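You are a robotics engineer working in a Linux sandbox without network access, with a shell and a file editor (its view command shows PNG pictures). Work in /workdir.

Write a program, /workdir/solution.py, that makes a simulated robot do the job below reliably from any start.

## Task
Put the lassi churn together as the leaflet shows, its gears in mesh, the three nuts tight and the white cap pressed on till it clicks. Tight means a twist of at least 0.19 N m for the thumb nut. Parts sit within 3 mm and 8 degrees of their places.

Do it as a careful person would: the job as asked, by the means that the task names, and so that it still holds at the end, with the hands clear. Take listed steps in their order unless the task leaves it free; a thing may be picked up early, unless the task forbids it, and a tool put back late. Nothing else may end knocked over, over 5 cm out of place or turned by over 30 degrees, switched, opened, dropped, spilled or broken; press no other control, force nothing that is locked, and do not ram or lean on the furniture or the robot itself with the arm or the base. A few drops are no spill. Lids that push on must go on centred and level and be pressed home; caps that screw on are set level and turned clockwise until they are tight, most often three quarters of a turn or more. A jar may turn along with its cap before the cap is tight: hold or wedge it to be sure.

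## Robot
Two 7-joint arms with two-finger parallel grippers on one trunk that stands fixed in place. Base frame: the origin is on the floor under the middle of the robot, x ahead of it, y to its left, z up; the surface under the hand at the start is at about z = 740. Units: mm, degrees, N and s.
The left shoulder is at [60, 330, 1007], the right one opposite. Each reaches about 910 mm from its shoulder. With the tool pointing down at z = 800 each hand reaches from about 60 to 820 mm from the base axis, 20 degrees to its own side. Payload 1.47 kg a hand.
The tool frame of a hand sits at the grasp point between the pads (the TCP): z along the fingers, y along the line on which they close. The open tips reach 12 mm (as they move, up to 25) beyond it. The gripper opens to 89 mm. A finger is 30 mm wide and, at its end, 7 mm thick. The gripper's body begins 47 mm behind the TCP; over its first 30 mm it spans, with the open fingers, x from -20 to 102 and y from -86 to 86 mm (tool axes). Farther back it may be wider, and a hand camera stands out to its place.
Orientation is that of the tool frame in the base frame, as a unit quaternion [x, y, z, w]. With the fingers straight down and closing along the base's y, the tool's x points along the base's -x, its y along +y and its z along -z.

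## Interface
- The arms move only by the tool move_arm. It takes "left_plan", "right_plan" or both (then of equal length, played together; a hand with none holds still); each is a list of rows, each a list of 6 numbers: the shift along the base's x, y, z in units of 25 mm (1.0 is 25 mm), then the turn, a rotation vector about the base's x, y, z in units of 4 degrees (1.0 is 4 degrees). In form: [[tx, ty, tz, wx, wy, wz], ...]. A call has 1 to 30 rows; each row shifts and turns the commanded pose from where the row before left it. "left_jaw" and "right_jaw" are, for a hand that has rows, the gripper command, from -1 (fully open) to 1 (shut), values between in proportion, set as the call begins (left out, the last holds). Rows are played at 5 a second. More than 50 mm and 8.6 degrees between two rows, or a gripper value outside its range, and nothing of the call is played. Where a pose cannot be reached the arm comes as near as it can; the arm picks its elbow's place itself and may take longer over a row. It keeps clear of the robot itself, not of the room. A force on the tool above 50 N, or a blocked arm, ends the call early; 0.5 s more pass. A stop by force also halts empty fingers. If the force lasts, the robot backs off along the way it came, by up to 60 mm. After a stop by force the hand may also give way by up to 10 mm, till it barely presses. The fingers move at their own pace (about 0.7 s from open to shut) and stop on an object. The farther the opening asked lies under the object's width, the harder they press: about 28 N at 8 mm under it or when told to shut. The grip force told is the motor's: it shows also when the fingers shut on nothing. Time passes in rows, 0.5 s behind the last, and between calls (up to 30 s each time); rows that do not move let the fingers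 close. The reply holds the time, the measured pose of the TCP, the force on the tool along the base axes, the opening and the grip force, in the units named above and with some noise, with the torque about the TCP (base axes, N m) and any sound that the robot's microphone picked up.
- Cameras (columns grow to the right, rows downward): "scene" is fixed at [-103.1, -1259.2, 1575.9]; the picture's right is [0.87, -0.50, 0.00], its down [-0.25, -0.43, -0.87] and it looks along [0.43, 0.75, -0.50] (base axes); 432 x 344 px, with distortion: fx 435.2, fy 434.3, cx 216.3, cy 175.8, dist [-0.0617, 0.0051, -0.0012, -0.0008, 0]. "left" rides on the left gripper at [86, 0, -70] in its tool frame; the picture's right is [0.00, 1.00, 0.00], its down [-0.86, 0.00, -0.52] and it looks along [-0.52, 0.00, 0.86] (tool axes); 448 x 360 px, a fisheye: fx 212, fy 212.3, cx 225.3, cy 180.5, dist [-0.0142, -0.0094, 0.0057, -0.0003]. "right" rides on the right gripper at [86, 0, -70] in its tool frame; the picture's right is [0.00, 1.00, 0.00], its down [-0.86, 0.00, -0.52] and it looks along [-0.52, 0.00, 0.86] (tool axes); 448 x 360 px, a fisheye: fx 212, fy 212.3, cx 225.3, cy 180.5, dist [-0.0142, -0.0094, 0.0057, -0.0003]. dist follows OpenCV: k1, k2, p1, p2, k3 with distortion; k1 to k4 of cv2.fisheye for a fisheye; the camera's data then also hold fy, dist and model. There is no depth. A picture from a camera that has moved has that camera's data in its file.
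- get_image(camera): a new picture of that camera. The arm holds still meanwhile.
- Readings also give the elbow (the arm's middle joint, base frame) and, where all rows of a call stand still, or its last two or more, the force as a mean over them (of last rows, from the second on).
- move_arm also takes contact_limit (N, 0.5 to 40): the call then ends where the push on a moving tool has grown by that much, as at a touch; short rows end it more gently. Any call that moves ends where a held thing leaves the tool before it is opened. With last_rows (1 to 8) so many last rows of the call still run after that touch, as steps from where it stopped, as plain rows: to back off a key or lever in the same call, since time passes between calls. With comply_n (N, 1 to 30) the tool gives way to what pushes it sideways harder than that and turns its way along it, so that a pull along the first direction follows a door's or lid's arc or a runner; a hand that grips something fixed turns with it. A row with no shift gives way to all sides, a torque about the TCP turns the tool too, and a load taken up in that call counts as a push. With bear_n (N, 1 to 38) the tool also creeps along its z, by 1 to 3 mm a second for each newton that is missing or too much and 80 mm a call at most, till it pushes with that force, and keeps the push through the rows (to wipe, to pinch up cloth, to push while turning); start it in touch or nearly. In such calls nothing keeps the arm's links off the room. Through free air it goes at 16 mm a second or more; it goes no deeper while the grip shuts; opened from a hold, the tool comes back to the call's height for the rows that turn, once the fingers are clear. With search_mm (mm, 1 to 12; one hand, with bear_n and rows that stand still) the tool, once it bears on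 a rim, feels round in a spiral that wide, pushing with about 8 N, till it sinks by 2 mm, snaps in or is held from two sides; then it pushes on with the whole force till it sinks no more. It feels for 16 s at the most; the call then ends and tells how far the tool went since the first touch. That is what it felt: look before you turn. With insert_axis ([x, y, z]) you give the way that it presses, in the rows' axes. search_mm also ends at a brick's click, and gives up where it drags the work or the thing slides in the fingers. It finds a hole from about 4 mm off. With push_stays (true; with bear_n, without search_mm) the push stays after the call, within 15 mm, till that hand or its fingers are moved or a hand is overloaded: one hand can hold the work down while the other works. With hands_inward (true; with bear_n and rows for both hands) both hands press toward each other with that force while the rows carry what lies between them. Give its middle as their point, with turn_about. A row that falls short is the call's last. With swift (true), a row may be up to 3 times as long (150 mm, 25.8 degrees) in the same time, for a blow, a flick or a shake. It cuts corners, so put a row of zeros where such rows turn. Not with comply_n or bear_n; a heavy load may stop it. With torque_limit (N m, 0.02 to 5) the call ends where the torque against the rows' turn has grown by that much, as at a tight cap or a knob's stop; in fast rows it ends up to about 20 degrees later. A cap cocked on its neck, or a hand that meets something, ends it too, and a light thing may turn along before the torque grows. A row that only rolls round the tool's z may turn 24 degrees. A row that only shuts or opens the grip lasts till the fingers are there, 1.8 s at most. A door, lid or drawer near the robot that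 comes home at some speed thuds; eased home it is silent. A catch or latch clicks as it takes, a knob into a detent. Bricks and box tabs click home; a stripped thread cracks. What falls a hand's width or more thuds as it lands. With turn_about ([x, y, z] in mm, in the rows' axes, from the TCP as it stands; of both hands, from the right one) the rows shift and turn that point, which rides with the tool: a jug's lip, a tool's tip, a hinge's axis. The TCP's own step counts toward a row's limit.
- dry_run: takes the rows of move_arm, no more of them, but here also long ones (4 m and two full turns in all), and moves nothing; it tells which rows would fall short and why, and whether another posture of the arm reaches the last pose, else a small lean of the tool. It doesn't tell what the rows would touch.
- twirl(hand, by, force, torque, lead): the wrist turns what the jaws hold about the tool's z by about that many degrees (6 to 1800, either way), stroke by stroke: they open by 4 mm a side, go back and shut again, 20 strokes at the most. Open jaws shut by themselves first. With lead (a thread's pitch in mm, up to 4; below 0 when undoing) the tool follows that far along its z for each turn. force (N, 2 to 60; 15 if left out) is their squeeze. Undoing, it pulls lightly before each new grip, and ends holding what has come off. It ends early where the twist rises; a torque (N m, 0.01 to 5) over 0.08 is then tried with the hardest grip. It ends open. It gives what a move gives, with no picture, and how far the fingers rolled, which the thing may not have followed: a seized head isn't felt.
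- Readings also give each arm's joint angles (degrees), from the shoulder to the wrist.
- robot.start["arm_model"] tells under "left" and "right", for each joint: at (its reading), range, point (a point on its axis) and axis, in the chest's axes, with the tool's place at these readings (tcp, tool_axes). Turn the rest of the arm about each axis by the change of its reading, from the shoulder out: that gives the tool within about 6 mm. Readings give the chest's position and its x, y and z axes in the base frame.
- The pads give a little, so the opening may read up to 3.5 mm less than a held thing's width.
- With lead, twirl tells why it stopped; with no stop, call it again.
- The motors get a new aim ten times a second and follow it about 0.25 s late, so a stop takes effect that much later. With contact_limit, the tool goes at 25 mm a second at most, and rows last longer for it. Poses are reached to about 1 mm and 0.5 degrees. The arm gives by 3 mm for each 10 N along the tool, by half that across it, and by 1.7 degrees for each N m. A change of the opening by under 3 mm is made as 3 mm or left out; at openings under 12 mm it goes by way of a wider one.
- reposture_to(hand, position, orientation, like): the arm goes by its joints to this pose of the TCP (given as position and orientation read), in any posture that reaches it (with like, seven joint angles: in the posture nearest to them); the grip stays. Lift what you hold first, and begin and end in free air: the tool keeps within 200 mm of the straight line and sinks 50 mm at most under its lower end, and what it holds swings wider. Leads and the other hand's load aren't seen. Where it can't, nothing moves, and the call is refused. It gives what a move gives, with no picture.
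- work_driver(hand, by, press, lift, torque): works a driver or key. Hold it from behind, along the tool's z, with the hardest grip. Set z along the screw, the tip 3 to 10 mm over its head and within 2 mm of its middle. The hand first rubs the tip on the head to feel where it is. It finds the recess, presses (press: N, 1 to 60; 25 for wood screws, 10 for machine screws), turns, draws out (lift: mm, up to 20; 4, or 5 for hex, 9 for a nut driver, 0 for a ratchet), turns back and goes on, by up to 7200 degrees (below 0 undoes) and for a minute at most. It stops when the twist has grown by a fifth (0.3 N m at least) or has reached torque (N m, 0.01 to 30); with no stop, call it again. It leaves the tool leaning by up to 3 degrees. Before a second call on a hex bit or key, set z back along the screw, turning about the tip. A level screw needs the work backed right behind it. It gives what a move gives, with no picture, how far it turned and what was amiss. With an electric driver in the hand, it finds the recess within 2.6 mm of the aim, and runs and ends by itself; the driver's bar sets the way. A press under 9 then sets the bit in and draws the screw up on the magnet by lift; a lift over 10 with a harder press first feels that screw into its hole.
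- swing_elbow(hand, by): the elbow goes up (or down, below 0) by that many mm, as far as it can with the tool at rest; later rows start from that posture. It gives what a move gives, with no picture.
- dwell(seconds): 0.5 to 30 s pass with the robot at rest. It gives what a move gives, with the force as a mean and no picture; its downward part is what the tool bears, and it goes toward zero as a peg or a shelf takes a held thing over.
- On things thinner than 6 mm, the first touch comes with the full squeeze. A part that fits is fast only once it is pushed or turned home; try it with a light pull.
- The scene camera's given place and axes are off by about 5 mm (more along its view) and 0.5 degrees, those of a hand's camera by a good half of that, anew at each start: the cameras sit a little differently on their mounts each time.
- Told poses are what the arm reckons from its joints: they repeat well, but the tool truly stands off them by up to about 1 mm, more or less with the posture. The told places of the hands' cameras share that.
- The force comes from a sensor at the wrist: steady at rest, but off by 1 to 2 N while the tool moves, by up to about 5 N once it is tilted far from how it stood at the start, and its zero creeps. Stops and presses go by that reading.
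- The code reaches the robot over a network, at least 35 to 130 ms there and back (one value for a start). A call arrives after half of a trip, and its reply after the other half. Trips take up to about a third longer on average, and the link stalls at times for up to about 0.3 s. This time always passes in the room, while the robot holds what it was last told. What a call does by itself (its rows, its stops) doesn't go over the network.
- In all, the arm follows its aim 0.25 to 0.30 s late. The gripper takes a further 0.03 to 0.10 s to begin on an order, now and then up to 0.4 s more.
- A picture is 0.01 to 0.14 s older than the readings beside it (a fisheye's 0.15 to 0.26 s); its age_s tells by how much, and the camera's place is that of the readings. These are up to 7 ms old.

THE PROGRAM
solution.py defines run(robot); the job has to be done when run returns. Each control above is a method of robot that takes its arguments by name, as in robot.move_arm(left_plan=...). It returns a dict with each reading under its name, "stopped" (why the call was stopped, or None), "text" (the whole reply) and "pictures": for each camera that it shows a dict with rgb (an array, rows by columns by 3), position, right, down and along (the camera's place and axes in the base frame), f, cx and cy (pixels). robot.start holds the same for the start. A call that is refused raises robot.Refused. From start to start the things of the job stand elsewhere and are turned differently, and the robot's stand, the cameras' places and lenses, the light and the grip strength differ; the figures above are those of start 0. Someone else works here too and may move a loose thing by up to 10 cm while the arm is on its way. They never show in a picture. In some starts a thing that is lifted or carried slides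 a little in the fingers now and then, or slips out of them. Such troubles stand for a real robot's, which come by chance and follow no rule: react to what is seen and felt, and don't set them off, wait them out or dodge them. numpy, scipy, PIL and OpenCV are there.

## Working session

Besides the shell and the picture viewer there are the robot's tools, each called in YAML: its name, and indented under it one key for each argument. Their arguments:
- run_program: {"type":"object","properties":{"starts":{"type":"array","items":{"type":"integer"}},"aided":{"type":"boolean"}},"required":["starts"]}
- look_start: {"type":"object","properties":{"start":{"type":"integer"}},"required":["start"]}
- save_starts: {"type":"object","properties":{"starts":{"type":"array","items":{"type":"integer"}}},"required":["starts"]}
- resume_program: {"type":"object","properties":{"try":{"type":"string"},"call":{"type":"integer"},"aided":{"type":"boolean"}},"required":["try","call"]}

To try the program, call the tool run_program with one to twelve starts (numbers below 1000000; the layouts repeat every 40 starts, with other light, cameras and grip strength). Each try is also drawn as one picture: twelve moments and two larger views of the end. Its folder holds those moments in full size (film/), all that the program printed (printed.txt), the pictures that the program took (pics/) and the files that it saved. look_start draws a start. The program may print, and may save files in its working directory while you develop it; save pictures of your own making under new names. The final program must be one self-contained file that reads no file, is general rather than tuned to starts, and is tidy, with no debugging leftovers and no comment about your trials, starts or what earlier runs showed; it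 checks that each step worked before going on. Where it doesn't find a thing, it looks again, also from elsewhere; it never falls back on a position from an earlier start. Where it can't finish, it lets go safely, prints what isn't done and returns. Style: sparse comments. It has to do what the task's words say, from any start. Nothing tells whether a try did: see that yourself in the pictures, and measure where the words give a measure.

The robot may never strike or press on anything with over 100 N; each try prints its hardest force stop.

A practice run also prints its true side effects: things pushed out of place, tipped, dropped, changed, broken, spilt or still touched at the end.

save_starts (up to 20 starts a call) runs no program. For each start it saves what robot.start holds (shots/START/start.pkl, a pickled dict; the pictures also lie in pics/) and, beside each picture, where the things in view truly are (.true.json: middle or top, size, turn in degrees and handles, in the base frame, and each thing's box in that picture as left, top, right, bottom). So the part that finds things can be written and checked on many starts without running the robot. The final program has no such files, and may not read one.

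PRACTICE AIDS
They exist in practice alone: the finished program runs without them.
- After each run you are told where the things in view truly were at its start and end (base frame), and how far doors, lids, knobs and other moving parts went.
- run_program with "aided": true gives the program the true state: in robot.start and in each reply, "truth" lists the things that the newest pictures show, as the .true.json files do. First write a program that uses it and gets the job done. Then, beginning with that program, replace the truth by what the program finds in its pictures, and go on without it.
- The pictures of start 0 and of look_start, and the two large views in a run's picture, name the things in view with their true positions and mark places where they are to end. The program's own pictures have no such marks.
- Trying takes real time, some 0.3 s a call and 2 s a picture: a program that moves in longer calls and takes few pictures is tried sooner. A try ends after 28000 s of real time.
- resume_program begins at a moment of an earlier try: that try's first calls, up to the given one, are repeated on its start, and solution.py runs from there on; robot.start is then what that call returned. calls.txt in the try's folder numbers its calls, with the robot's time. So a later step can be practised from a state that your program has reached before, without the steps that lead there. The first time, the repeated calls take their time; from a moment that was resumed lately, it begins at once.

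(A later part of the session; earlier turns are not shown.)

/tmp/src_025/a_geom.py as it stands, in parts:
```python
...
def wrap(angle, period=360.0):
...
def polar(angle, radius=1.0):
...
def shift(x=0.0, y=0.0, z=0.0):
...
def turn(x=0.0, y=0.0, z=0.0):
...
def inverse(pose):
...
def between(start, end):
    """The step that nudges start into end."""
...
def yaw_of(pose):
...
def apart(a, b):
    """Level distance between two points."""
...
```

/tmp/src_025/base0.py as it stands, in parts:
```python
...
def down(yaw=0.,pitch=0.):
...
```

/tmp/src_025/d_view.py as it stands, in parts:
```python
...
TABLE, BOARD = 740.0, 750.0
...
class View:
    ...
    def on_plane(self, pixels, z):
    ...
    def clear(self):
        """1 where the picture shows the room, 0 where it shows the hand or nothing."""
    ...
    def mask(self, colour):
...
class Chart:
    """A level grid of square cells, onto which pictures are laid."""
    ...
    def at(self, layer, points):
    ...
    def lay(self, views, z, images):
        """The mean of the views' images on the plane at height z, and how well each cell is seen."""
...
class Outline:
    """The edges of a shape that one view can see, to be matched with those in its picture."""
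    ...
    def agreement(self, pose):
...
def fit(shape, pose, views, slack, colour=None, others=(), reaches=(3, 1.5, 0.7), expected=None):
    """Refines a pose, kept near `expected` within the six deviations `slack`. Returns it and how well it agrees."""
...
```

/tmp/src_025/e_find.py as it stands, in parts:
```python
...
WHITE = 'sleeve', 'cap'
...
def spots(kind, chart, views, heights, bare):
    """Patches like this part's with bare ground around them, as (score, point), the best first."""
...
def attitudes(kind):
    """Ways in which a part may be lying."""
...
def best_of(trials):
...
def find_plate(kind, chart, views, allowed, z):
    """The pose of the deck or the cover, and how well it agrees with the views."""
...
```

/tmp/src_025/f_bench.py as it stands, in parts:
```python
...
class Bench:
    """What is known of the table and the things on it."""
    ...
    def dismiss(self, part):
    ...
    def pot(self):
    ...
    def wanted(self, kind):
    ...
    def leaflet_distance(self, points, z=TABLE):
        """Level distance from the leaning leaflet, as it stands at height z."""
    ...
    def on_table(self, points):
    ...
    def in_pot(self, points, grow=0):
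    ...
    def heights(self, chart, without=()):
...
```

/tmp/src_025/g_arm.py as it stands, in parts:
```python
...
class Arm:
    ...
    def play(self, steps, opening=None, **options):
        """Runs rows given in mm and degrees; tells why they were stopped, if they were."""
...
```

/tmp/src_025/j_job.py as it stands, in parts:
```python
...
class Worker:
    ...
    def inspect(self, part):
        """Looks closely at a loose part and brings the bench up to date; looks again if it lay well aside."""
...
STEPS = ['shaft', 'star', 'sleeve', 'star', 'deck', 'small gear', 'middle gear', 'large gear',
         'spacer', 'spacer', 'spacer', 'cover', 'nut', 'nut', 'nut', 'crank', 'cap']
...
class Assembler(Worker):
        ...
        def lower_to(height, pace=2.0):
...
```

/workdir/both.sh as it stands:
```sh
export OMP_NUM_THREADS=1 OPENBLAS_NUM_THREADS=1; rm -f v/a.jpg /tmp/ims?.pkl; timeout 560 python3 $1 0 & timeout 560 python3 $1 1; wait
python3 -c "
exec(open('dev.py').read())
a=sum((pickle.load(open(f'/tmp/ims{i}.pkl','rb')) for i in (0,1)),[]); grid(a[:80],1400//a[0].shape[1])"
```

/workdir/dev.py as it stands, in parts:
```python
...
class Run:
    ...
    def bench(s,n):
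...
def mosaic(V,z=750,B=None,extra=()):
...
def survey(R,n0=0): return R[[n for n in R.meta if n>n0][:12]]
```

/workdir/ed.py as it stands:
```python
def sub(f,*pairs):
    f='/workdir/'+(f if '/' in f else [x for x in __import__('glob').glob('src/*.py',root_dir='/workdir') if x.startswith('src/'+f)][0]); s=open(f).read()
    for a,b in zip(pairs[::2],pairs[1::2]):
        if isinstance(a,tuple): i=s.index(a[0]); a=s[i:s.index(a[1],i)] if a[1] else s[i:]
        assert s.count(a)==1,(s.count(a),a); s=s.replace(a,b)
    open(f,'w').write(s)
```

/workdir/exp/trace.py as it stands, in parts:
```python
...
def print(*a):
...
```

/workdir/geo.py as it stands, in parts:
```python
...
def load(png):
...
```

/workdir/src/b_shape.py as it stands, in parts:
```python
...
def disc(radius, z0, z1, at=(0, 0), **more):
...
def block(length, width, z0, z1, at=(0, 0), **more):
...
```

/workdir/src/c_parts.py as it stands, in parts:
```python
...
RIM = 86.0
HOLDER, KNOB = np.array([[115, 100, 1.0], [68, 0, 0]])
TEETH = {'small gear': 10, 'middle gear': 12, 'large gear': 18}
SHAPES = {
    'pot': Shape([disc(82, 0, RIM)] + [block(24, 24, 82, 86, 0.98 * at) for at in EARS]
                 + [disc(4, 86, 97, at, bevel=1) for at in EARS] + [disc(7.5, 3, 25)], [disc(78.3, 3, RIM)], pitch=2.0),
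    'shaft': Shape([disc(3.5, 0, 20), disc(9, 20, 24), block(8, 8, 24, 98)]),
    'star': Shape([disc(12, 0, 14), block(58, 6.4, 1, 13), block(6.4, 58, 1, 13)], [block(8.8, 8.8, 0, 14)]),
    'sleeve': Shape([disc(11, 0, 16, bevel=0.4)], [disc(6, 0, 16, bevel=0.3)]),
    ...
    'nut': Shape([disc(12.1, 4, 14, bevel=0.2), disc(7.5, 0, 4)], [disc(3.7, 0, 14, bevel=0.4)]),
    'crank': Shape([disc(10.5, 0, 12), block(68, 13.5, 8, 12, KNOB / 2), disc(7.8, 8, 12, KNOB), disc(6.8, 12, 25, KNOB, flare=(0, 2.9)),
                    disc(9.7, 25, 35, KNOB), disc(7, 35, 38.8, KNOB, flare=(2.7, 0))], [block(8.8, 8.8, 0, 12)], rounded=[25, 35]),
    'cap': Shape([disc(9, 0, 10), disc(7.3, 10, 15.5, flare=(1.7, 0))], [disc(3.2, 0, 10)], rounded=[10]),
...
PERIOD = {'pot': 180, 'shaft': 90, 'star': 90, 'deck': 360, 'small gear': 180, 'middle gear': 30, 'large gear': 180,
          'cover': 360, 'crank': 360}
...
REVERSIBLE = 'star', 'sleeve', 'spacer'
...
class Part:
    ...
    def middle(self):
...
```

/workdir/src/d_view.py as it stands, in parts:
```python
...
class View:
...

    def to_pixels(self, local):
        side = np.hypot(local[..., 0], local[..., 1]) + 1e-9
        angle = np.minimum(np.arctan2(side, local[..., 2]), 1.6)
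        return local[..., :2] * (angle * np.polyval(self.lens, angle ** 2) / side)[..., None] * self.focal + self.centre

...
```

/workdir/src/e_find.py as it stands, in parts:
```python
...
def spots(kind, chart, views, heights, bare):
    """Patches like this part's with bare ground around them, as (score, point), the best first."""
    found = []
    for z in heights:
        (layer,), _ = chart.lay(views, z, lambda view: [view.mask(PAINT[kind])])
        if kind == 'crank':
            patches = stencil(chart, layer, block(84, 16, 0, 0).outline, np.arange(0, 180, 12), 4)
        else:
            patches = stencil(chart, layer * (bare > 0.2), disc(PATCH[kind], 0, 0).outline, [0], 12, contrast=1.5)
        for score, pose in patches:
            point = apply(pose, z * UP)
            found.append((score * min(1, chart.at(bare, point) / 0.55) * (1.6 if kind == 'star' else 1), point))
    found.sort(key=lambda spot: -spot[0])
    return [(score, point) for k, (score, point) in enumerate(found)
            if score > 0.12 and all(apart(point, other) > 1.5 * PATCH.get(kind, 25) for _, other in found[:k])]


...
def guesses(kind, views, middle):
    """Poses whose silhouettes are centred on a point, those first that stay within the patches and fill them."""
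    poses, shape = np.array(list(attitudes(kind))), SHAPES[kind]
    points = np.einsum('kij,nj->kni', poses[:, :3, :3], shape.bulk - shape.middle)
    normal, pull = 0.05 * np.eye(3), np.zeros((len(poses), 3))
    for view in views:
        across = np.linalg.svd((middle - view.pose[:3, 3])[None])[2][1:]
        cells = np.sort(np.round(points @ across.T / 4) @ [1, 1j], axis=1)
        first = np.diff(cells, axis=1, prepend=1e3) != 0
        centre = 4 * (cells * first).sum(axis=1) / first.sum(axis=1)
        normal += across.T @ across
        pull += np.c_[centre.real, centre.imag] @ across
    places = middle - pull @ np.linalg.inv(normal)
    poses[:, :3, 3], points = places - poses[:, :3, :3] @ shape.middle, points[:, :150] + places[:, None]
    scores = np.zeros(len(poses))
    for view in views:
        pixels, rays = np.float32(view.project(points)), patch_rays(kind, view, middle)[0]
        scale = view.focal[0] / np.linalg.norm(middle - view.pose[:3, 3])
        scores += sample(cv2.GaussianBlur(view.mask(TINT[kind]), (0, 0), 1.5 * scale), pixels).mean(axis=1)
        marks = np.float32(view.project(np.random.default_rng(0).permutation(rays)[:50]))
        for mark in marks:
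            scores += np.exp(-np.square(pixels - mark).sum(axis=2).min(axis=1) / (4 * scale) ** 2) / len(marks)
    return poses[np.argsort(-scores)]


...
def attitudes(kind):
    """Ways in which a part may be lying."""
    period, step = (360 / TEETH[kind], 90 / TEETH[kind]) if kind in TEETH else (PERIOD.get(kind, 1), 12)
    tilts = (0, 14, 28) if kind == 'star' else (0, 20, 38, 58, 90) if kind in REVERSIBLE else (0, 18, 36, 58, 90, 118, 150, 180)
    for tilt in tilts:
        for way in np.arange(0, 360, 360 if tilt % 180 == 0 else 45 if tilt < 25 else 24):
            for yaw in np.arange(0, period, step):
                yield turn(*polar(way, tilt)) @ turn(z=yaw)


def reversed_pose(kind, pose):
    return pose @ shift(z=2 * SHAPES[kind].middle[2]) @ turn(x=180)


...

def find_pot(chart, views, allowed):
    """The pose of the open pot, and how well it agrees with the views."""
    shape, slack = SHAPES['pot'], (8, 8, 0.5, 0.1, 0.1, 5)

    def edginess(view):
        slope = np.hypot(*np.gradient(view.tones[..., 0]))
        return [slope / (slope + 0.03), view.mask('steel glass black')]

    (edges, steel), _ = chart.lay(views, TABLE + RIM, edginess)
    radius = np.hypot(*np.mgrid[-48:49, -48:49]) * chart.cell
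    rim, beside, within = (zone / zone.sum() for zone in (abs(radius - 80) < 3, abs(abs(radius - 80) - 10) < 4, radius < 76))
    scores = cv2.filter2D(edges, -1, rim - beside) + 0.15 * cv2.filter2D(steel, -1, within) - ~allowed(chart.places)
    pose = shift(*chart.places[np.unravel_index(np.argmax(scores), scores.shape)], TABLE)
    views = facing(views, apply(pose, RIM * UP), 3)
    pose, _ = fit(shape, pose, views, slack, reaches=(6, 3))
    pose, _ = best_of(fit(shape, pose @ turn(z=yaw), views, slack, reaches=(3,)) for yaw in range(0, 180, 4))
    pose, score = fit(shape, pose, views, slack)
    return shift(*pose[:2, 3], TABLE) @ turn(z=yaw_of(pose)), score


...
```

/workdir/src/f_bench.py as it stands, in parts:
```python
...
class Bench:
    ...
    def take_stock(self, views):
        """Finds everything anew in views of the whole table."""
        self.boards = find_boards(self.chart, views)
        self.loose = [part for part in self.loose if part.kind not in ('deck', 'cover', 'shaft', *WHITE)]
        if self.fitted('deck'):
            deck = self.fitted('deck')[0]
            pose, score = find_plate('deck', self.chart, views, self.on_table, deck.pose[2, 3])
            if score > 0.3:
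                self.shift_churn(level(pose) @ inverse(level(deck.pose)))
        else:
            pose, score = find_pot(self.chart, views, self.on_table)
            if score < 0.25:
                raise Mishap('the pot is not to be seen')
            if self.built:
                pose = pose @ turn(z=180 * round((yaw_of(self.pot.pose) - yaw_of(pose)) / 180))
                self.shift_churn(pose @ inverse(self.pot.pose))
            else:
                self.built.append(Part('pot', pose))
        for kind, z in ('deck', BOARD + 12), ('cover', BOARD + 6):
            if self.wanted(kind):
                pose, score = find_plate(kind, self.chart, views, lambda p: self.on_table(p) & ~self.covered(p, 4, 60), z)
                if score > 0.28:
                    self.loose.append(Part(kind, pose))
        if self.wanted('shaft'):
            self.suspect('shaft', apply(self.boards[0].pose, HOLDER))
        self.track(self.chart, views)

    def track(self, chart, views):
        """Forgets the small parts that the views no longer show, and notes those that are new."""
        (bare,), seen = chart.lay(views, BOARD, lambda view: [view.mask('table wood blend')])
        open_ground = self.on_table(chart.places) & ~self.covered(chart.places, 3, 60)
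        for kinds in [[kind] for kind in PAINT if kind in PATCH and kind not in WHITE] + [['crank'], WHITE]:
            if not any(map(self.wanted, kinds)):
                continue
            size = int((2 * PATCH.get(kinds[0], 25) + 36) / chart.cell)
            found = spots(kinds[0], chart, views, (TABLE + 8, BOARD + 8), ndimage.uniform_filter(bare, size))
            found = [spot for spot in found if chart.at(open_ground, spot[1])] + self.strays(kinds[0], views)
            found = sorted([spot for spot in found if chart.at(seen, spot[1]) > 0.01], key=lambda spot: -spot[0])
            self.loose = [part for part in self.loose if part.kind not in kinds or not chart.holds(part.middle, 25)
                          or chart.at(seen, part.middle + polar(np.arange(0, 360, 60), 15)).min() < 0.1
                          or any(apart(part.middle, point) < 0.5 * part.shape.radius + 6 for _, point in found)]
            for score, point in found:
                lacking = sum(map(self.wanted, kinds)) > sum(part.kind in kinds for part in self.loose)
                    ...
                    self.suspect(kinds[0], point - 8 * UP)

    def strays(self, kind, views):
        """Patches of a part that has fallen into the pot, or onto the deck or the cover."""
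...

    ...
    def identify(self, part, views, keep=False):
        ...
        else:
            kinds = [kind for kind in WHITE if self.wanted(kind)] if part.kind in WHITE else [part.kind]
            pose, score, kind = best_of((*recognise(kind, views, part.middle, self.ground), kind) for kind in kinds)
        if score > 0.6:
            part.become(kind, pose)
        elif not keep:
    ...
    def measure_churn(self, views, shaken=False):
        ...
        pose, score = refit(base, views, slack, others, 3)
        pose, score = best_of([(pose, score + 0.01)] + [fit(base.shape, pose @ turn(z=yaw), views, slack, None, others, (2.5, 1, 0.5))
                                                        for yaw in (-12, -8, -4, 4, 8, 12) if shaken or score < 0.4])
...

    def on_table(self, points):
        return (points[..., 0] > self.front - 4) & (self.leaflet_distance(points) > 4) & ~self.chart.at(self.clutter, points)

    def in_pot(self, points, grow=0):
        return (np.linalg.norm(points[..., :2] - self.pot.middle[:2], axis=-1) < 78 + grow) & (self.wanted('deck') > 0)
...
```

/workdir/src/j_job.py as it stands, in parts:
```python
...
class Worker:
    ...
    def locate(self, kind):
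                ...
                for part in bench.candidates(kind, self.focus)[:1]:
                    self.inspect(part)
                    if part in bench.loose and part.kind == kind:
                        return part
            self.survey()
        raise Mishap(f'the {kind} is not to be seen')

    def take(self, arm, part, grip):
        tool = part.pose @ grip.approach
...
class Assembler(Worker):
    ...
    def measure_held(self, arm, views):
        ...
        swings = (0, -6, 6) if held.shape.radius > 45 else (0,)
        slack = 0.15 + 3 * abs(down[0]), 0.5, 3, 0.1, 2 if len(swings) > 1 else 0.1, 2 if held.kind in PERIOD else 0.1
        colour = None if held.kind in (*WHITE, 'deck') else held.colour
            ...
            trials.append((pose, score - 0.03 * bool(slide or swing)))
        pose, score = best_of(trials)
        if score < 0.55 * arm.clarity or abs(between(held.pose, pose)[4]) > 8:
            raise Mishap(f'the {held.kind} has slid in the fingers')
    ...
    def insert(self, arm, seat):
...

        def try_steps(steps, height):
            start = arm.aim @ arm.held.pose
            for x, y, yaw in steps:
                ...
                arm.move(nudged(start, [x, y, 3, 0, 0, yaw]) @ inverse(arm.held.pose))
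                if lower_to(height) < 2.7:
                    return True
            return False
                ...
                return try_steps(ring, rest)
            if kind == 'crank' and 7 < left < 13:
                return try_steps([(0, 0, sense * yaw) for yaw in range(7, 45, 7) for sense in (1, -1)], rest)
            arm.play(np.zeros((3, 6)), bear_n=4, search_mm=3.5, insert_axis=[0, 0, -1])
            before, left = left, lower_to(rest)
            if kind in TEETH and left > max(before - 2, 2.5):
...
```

View /workdir/v/a.jpg

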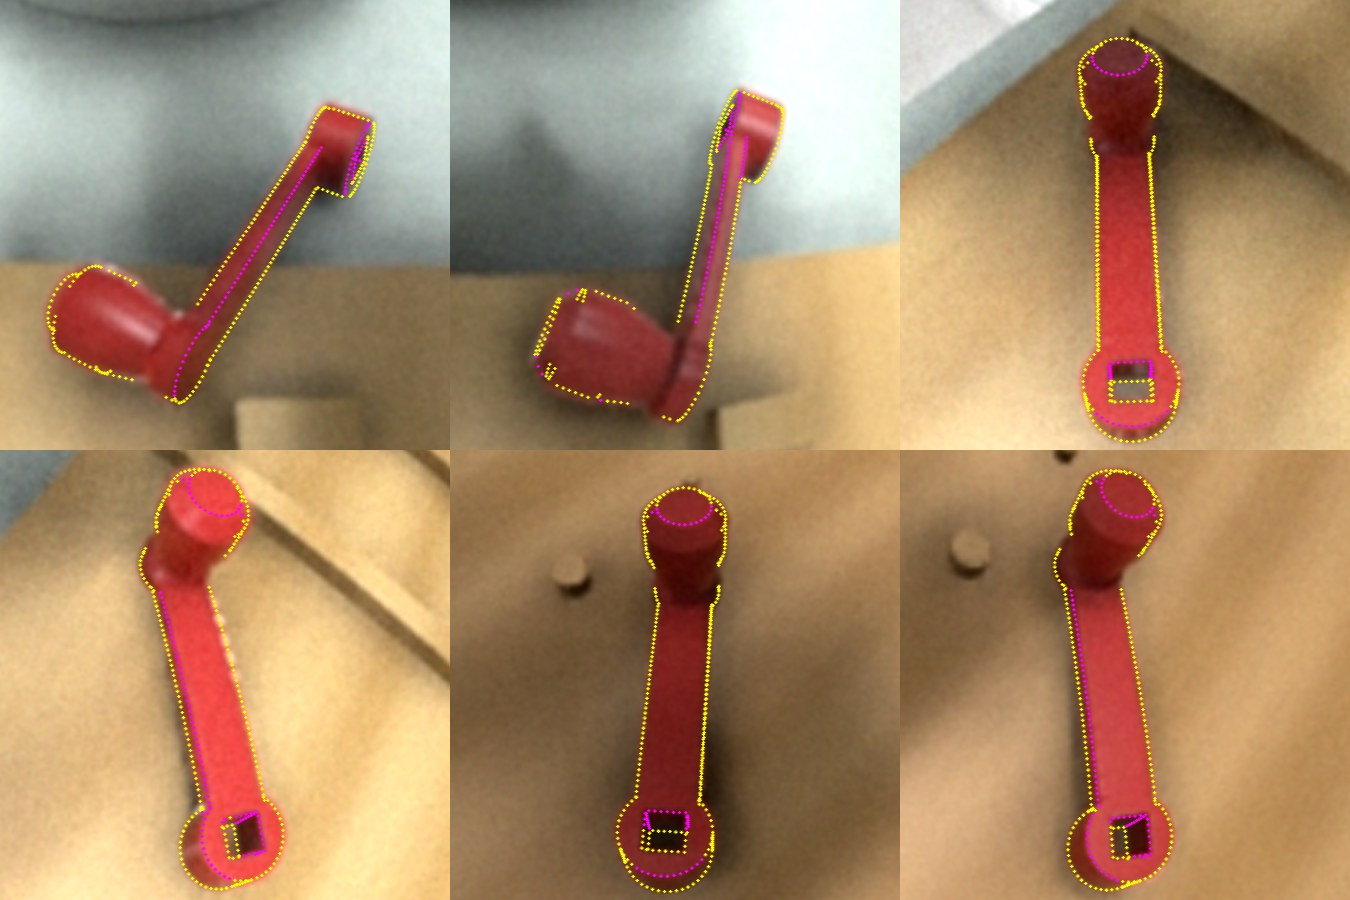

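```bash
cd /workdir && python - <<'E'
from ed import sub
sub('c_',"disc(10.5, 0, 12), block(68","disc(10.1, 0, 12), block(68","disc(7.8, 8, 12, KNOB)","disc(8.3, 8, 12, KNOB)","disc(7, 35, 38.8, KNOB, flare=(2.7, 0))","disc(6.5, 35, 38.8, KNOB, flare=(3.2, 0))")
sub('e_',("    period, step = (360 / TEETH","def reversed_pose"),
'''    if kind == 'crank':
        return [turn(z=yaw) @ turn(y=pitch) @ turn(x=roll) for yaw in range(0, 360, 6) for pitch in (-22, -8, 0, 9, 22)
                for roll in (0, 20, -20, 55, -55, 90, -90, 115, -115, 180)]
    period, step = (360 / TEETH[kind], 90 / TEETH[kind]) if kind in TEETH else (PERIOD.get(kind, 1), 12)
    tilts = (0, 14, 28) if kind == 'star' else (0, 20, 38, 58, 90) if kind in REVERSIBLE else (0, 18, 36, 58, 90, 118, 150, 180)
    return [turn(*polar(way, tilt)) @ turn(z=yaw) for tilt in tilts
            for way in np.arange(0, 360, 360 if tilt % 180 == 0 else 45 if tilt < 25 else 24) for yaw in np.arange(0, period, step)]


''',"np.array(list(attitudes(kind)))","np.array(attitudes(kind))",
"def find_pot(chart",'''def turned_by_ears(pose, views, turns, others=()):
    """The pot's pose, turned by one of the turns if its ears show clearly better there."""
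    def support(angle):
        trial = pose @ turn(z=angle)
        outlines = [o for o in (Outline(SHAPES['pot'], trial, view, None, others) for view in views) if len(o.points) > 10]
        return sum((o.agreement(trial) - 0.2)[abs(o.points[:, 0]) > 84].sum() for o in outlines) + 5 * (angle == 0)

    return pose @ turn(z=max(turns, key=support))


def find_pot(chart''')
sub('f_',("        pose, score = best_of([(pose, score + 0.01)]","        if score < 0.25:\n            return False"),
"""        if base is self.pot:
            if shaken or apart(pose[:3, 3], base.pose[:3, 3]) > 4:
                pose, score = fit(base.shape, turned_by_ears(pose, views, range(-20, 21)), views, slack, reaches=(1, 0.5))
        elif shaken or score < 0.4:
            pose, score = best_of(fit(base.shape, pose @ turn(z=yaw), views, slack, None, others, (2.5, 1, 0.5)) for yaw in range(-12, 13, 4))
""",
"            pose, score = find_plate('deck', self.chart, views, self.on_table, deck.pose[2, 3])\n",
"            pose, score = find_plate('deck', Chart(deck.middle - 220, deck.middle + 220, 2.0), views, self.on_table, deck.pose[2, 3])\n",
"""        (bare,), seen = chart.lay(views, BOARD, lambda view: [view.mask('table wood blend')])
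        open_ground""","""        tidy = self.tidied(views)
        (bare,), seen = chart.lay(tidy, BOARD, lambda view: [view.mask('table wood blend')])
        bare[seen < 0.003] = 0.5
        open_ground""",
"found = spots(kinds[0], chart, views, (TABLE","found = spots(kinds[0], chart, tidy, (TABLE",
"    def strays(self",'''    def tidied(self, views):
        """The views with nothing in them but the open table: no churn, leaflet or floor."""
        tall = np.maximum(self.heights(self.chart, self.boards + self.loose), (TABLE + RIM) * self.in_pot(self.chart.places))
        tall = cv2.dilate(tall, np.ones((3, 3))) + ~self.on_table(self.chart.places, 7)
        views = [copy.copy(view) for view in views if view.masks]
        for view in views:
            size, eye = view.clear.shape[::-1], view.pose[:3, 3]
            ends = view.on_plane(np.dstack(np.meshgrid(*[np.arange(0.5, count, 2) for count in size])), TABLE)
            free = np.ones(ends.shape[:2], bool)
            for share in np.linspace(0, 0.7, 16):
                free &= self.chart.at(tall, ends + share * (eye - ends)) <= TABLE + share * (eye[2] - TABLE)
            view.clear = view.clear * cv2.resize(np.float32(free), size)
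        return views

    def strays(self''',
"""            kinds = [kind for kind in WHITE if self.wanted(kind)] if part.kind in WHITE else [part.kind]
""","""            kinds = [kind for kind in WHITE if self.wanted(kind)] if part.kind in WHITE else [part.kind]
            if part.kind in (*WHITE, 'spacer') and apart(part.middle, self.pot.middle) > 86:
                views = self.tidied(views)
""",
("    def on_table(self","    def in_pot"),
'''    def on_table(self, points, from_edge=-4):
        within = abs(points[..., 1] - np.mean([board.pose[1, 3] for board in self.boards])) < 570
        return within & (points[..., 0] > self.front + from_edge) & (self.leaflet_distance(points) > 4) & ~self.chart.at(self.clutter, points)

''')
sub('j_',("        slack = 0.15 + 3 * abs(down[0])","        pose, score = best_of(trials)\n        if score < 0.55"),
'''        twist = 3 if held.kind in PERIOD else 0.1
        slack = 0.15 + 3 * abs(down[0]), 0.5, 3, 0.1, 2 if len(swings) > 1 else 0.1, twist
        colour = None if held.kind in (*WHITE, 'deck') else held.colour
        trials = [fit(held.shape, held.pose, in_hand, (0.15, 0.5, 0.02, 0.02, 0.02, twist), colour, reaches=(2, 1, 0.5))]
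        for slide, swing in itertools.product((0, 1.5, 3, 4.5, 6, 8), swings):
            start = shift(*slide * down) @ pivot @ turn(y=swing) @ inverse(pivot) @ held.pose
            pose, score = fit(held.shape, start, in_hand, slack, colour, reaches=(2, 1, 0.5))
            if np.linalg.norm(between(held.pose, pose)[[0, 2, 4]] / [1.5, 1.5, 3]) > 1:
                trials.append((pose, score - 0.04))
''',
("            if kind == 'crank' and 7 < left < 13:","            before, left = left"),
'''            if kind == 'crank' and 7 < left < 14:
                return try_steps([(0, 0, yaw) for yaw in (0, 6, -6, 0, 13, -13, 24, -24, 36, -36)], rest, 1.8)
            feel(3.5)
''',
"        def try_steps(steps, height):\n",'''        def feel(width):
            arm.play(np.zeros((3, 6)), bear_n=4, search_mm=width, insert_axis=[0, 0, -1])

        def try_steps(steps, height, width=0.0):
''',
"""                if lower_to(height) < 2.7:
""","""                if width and lower_to(height) > 2.7:
                    feel(width)
                if lower_to(height) < 2.7:
""",
"""                    self.inspect(part)
                    if part in bench.loose and part.kind == kind:
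""","""                    try:
                        self.inspect(part)
                    except Mishap:
                        bench.dismiss(part)
                        raise
                    if part in bench.loose and part.kind == kind:
""")
E
cat t_bench.py; cat cases.py; cat t_rec.py
```

```text
from dev import *
k=int(sys.argv[1]); ims=[]
L=[(d,0) for d in sorted(glob.glob('runs/020_start*'))+['runs/019_start75']]+[('runs/020_start32',410)]
for d,n in [L[i] for i in (1,3,4,5,6,9)][k::2]:
    R=Run(d); V=survey(R,n); t0=time.time(); B=R.bench(n) if n else Bench(V); n and B.take_stock(V); c=[p.kind for p in B.loose]
    print(d[-2:],f'{time.time()-t0:.0f}s',B.leaflet[:2,3],{x:c.count(x) for x in set(STEPS) if c.count(x)!=STEPS.count(x)})
    ims.append(cv2.resize(mosaic(V,750,B),None,fx=.62,fy=.62,interpolation=cv2.INTER_AREA))
pickle.dump(ims,open(f'/tmp/ims{k}.pkl','wb'))
from dev import *
import re,os
def cases(pattern='runs/0[2-9]?_start*'):
    out=[]
    for d in sorted(glob.glob(pattern)):
        if not os.path.exists(d+'/dbg.pkl'): continue
        R=None; k=0
        for l in open(d+'/trace.txt'):
            m=re.match(r' *(\d+) +\d+ +recognise => (.*?) \[([\d, ]+)\] \[(.*?)\] y(\S+) t(\S+) s(\S+) ERR\[(.*?)\] y(\S+) T(\d+)',l)
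            if m:
                R=R or Run(d); n=int(m[1]); kind=m[2]; p=np.array(m[4].split(),float); err=np.array(m[8].split(),float)
                f=[f for f in R.fits if f[0]==n and f[1]==kind and np.allclose(f[2][:3,3],p,atol=.06)]
                if not f: continue
                mid=apply(f[0][2],SHAPES[kind].middle)
                out.append(dict(R=R,d=d[5:].replace('_start',':'),n=n,kind=kind,views=f[0][3],pose=f[0][2],s=float(m[7]),err=err,true=mid-err,T=int(m[10]),t=float(m[6]),yaw=float(m[5])-float(m[9])))
    return out
if __name__=='__main__':
    C=cases(); print(len(C))
    for c in C:
        if np.linalg.norm(c['err'])<15 and (abs(c['t']-c['T'])>6 and abs(180-c['t']-c['T'])>6 or c['s']<.7 or np.linalg.norm(c['err'])>3): print(c['d'],c['n'],c['kind'],c['s'],c['err'],c['t'],c['T'])
    for k in PAINT:
        s=[c['s'] for c in C if c['kind']==k and np.linalg.norm(c['err'])<5]
        if s: print(k,len(s),np.percentile(s,[0,10,50]))
from cases import *
import dev
C=[c for c in cases() if np.linalg.norm(c['err'])<15]
C=[c for k,c in enumerate(C) if c['T']>3 or k%7==0]
seen={}; D=[]
for c in C:
    key=(c['d'],c['kind'],tuple((c['true']/10).round()),c['T']//10); seen[key]=seen.get(key,0)+1
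    if seen[key]<=(5 if c['T']!=180 else 1): D.append(c)
ims=[]; t0=time.time(); n=0; E=[]
for c in D[int(sys.argv[1])::2]:
    R,kind=c['R'],c['kind']; vs=R[c['views']]; B=R.bench(c['n'])
    p,s=recognise(kind,vs,c['true']+[3,-3,0],B.ground); err=np.linalg.norm(apply(p,SHAPES[kind].middle)-c['true']); t=tilt_of(p); n+=1
    dy=wrap(yaw_of(p)-c['yaw'],{180:90}.get(PERIOD[kind],PERIOD[kind])) if kind in PERIOD and c['T']<60 else 0
    dt=min(abs(t-c['T']),abs(180-t-c['T']) if kind in REVERSIBLE else 999); E.append((err,dt,s))
    if dt>4 or err>2.8 or abs(dy)>4 or s<.8:
        print(f"{c['d']} {c['n']} {kind} {t:.0f}/{c['T']} e{err:.1f} y{dy:.0f} s{s:.2f} (was {c['t']:.0f} s{c['s']})")
        ims+=[show(v,[Part(kind,p)],n=170,gain=1.3,label=f"{c['d']} {t:.0f}/{c['T']}") for v in vs]
    R.cache.clear()
print(n,'cases',round((time.time()-t0)/n,1),'s each',np.median(E,axis=0))
pickle.dump(ims,open(f'/tmp/ims{sys.argv[1]}.pkl','wb'))
```

```bash
cd /workdir && python - <<'E'
from ed import sub
sub('f_',("        views = [copy.copy(view) for view in views if view.masks]","    def strays"),
'''        return [view.without(self.chart, tall) for view in views]

''')
sub('d_',"    def to_pixels(self",'''    def without(self, chart, heights):
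        """This view with all blanked out that rises over the table on a chart of heights."""
        view, size, eye = copy.copy(self), self.clear.shape[::-1], self.pose[:3, 3]
        ends = self.on_plane(np.dstack(np.meshgrid(*[np.arange(0.5, count, 2) for count in size])), TABLE)
        free = [chart.at(heights, ends + share * (eye - ends)) <= TABLE + share * (eye[2] - TABLE) for share in np.linspace(0, 0.7, 16)]
        view.masks, view.clear = self.masks, self.clear * cv2.resize(np.float32(np.all(free, axis=0)), size)
        return view

    def to_pixels(self''')
sub('e_',"""    pose, _ = best_of(fit(shape, pose @ turn(z=yaw), views, slack, reaches=(3,)) for yaw in range(0, 180, 4))
    pose, score = fit(shape, pose, views, slack)
""","""    pose, score = fit(shape, turned_by_ears(pose, views, range(180)), views, slack, reaches=(1.5, 0.7))
""","    pose, _ = fit(shape, pose, views, slack, reaches=(6, 3))\n","    pose, _ = fit(shape, pose, views, slack, reaches=(6, 3, 1.5))\n")
E
cat > t_bench.py <<'E'
from dev import *
import os
k=int(sys.argv[1]); ims=[]; L={}
for d in sorted(glob.glob('runs/02[0-9]_start*')):
    if os.path.exists(d+'/dbg.pkl'): L[int(d.split('start')[1])%40]=d
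for lay,d in sorted(L.items())[k::2]:
    R=Run(d); V=survey(R); t0=time.time(); B=Bench(V); c=[p.kind for p in B.loose]; want=[x.replace('cap','sleeve') for x in STEPS]
    T=[t for f in glob.glob(f'shots/{lay}/pics/*.true.json') for t in (lambda j:j if isinstance(j,list) else j['things'])(json.load(open(f)))]; pot=[t for t in T if 'pot' in t['name']][0]
    print(lay,f'{time.time()-t0:.0f}s yaw {wrap(yaw_of(B.pot.pose)-pot["yaw"],180):.1f}',{x:c.count(x) for x in set(want) if c.count(x)!=want.count(x)},[p.middle[:2].round().astype(int).tolist() for p in B.loose if p.kind in WHITE],flush=True)
    if any(c.count(x)!=want.count(x) for x in want): ims.append(cv2.resize(mosaic(V,750,B),None,fx=.9,fy=.9,interpolation=cv2.INTER_AREA))
pickle.dump(ims,open(f'/tmp/ims{k}.pkl','wb'))
E
time bash both.sh t_bench.py 2>&1 | tail -40
```

```text
2 37s yaw -0.1 {} [[410, -152], [448, -96]]
1 38s yaw 0.5 {} [[506, -424], [434, -318]]
4 36s yaw -0.1 {} [[686, -98], [604, -308]]
5 38s yaw -0.2 {} [[644, -166], [646, -266]]
7 37s yaw -0.6 {} [[570, -154], [452, -52]]
9 37s yaw 0.5 {} [[492, -212], [594, -402]]
10 34s yaw 0.4 {} [[572, 6], [418, -6]]
12 33s yaw -0.1 {} [[364, -228], [336, -306]]
13 37s yaw -0.3 {} [[362, -254], [374, -340]]
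17 37s yaw -0.0 {} [[534, -302], [422, -188]]
18 36s yaw 1.1 {} [[534, 10], [560, -250]]
20 37s yaw 0.5 {} [[486, -286], [518, -352]]
24 37s yaw 0.4 {} [[388, -354], [416, -148]]
25 38s yaw 0.4 {} [[486, -372], [470, -148]]
26 36s yaw -0.5 {} [[702, -242], [562, -312]]
32 37s yaw 0.9 {} [[394, -230], [474, -320]]
33 37s yaw 0.6 {} [[430, -106], [366, -230]]
35 37s yaw -0.1 {} [[510, -164], [728, -414]]
37 36s yaw 0.2 {} [[396, -314], [460, -76]]
38 34s yaw 0.0 {} [[498, -178], [554, -314]]
Traceback (most recent call last):
  File "<string>", line 3, in <module>
    a=sum((pickle.load(open(f'/tmp/ims{i}.pkl','rb')) for i in (0,1)),[]); grid(a[:80],1400//a[0].shape[1])
                                                                                             ~^^^
IndexError: list index out of range
real	6m8.205s
user	11m57.259s
sys	0m1.359s
```

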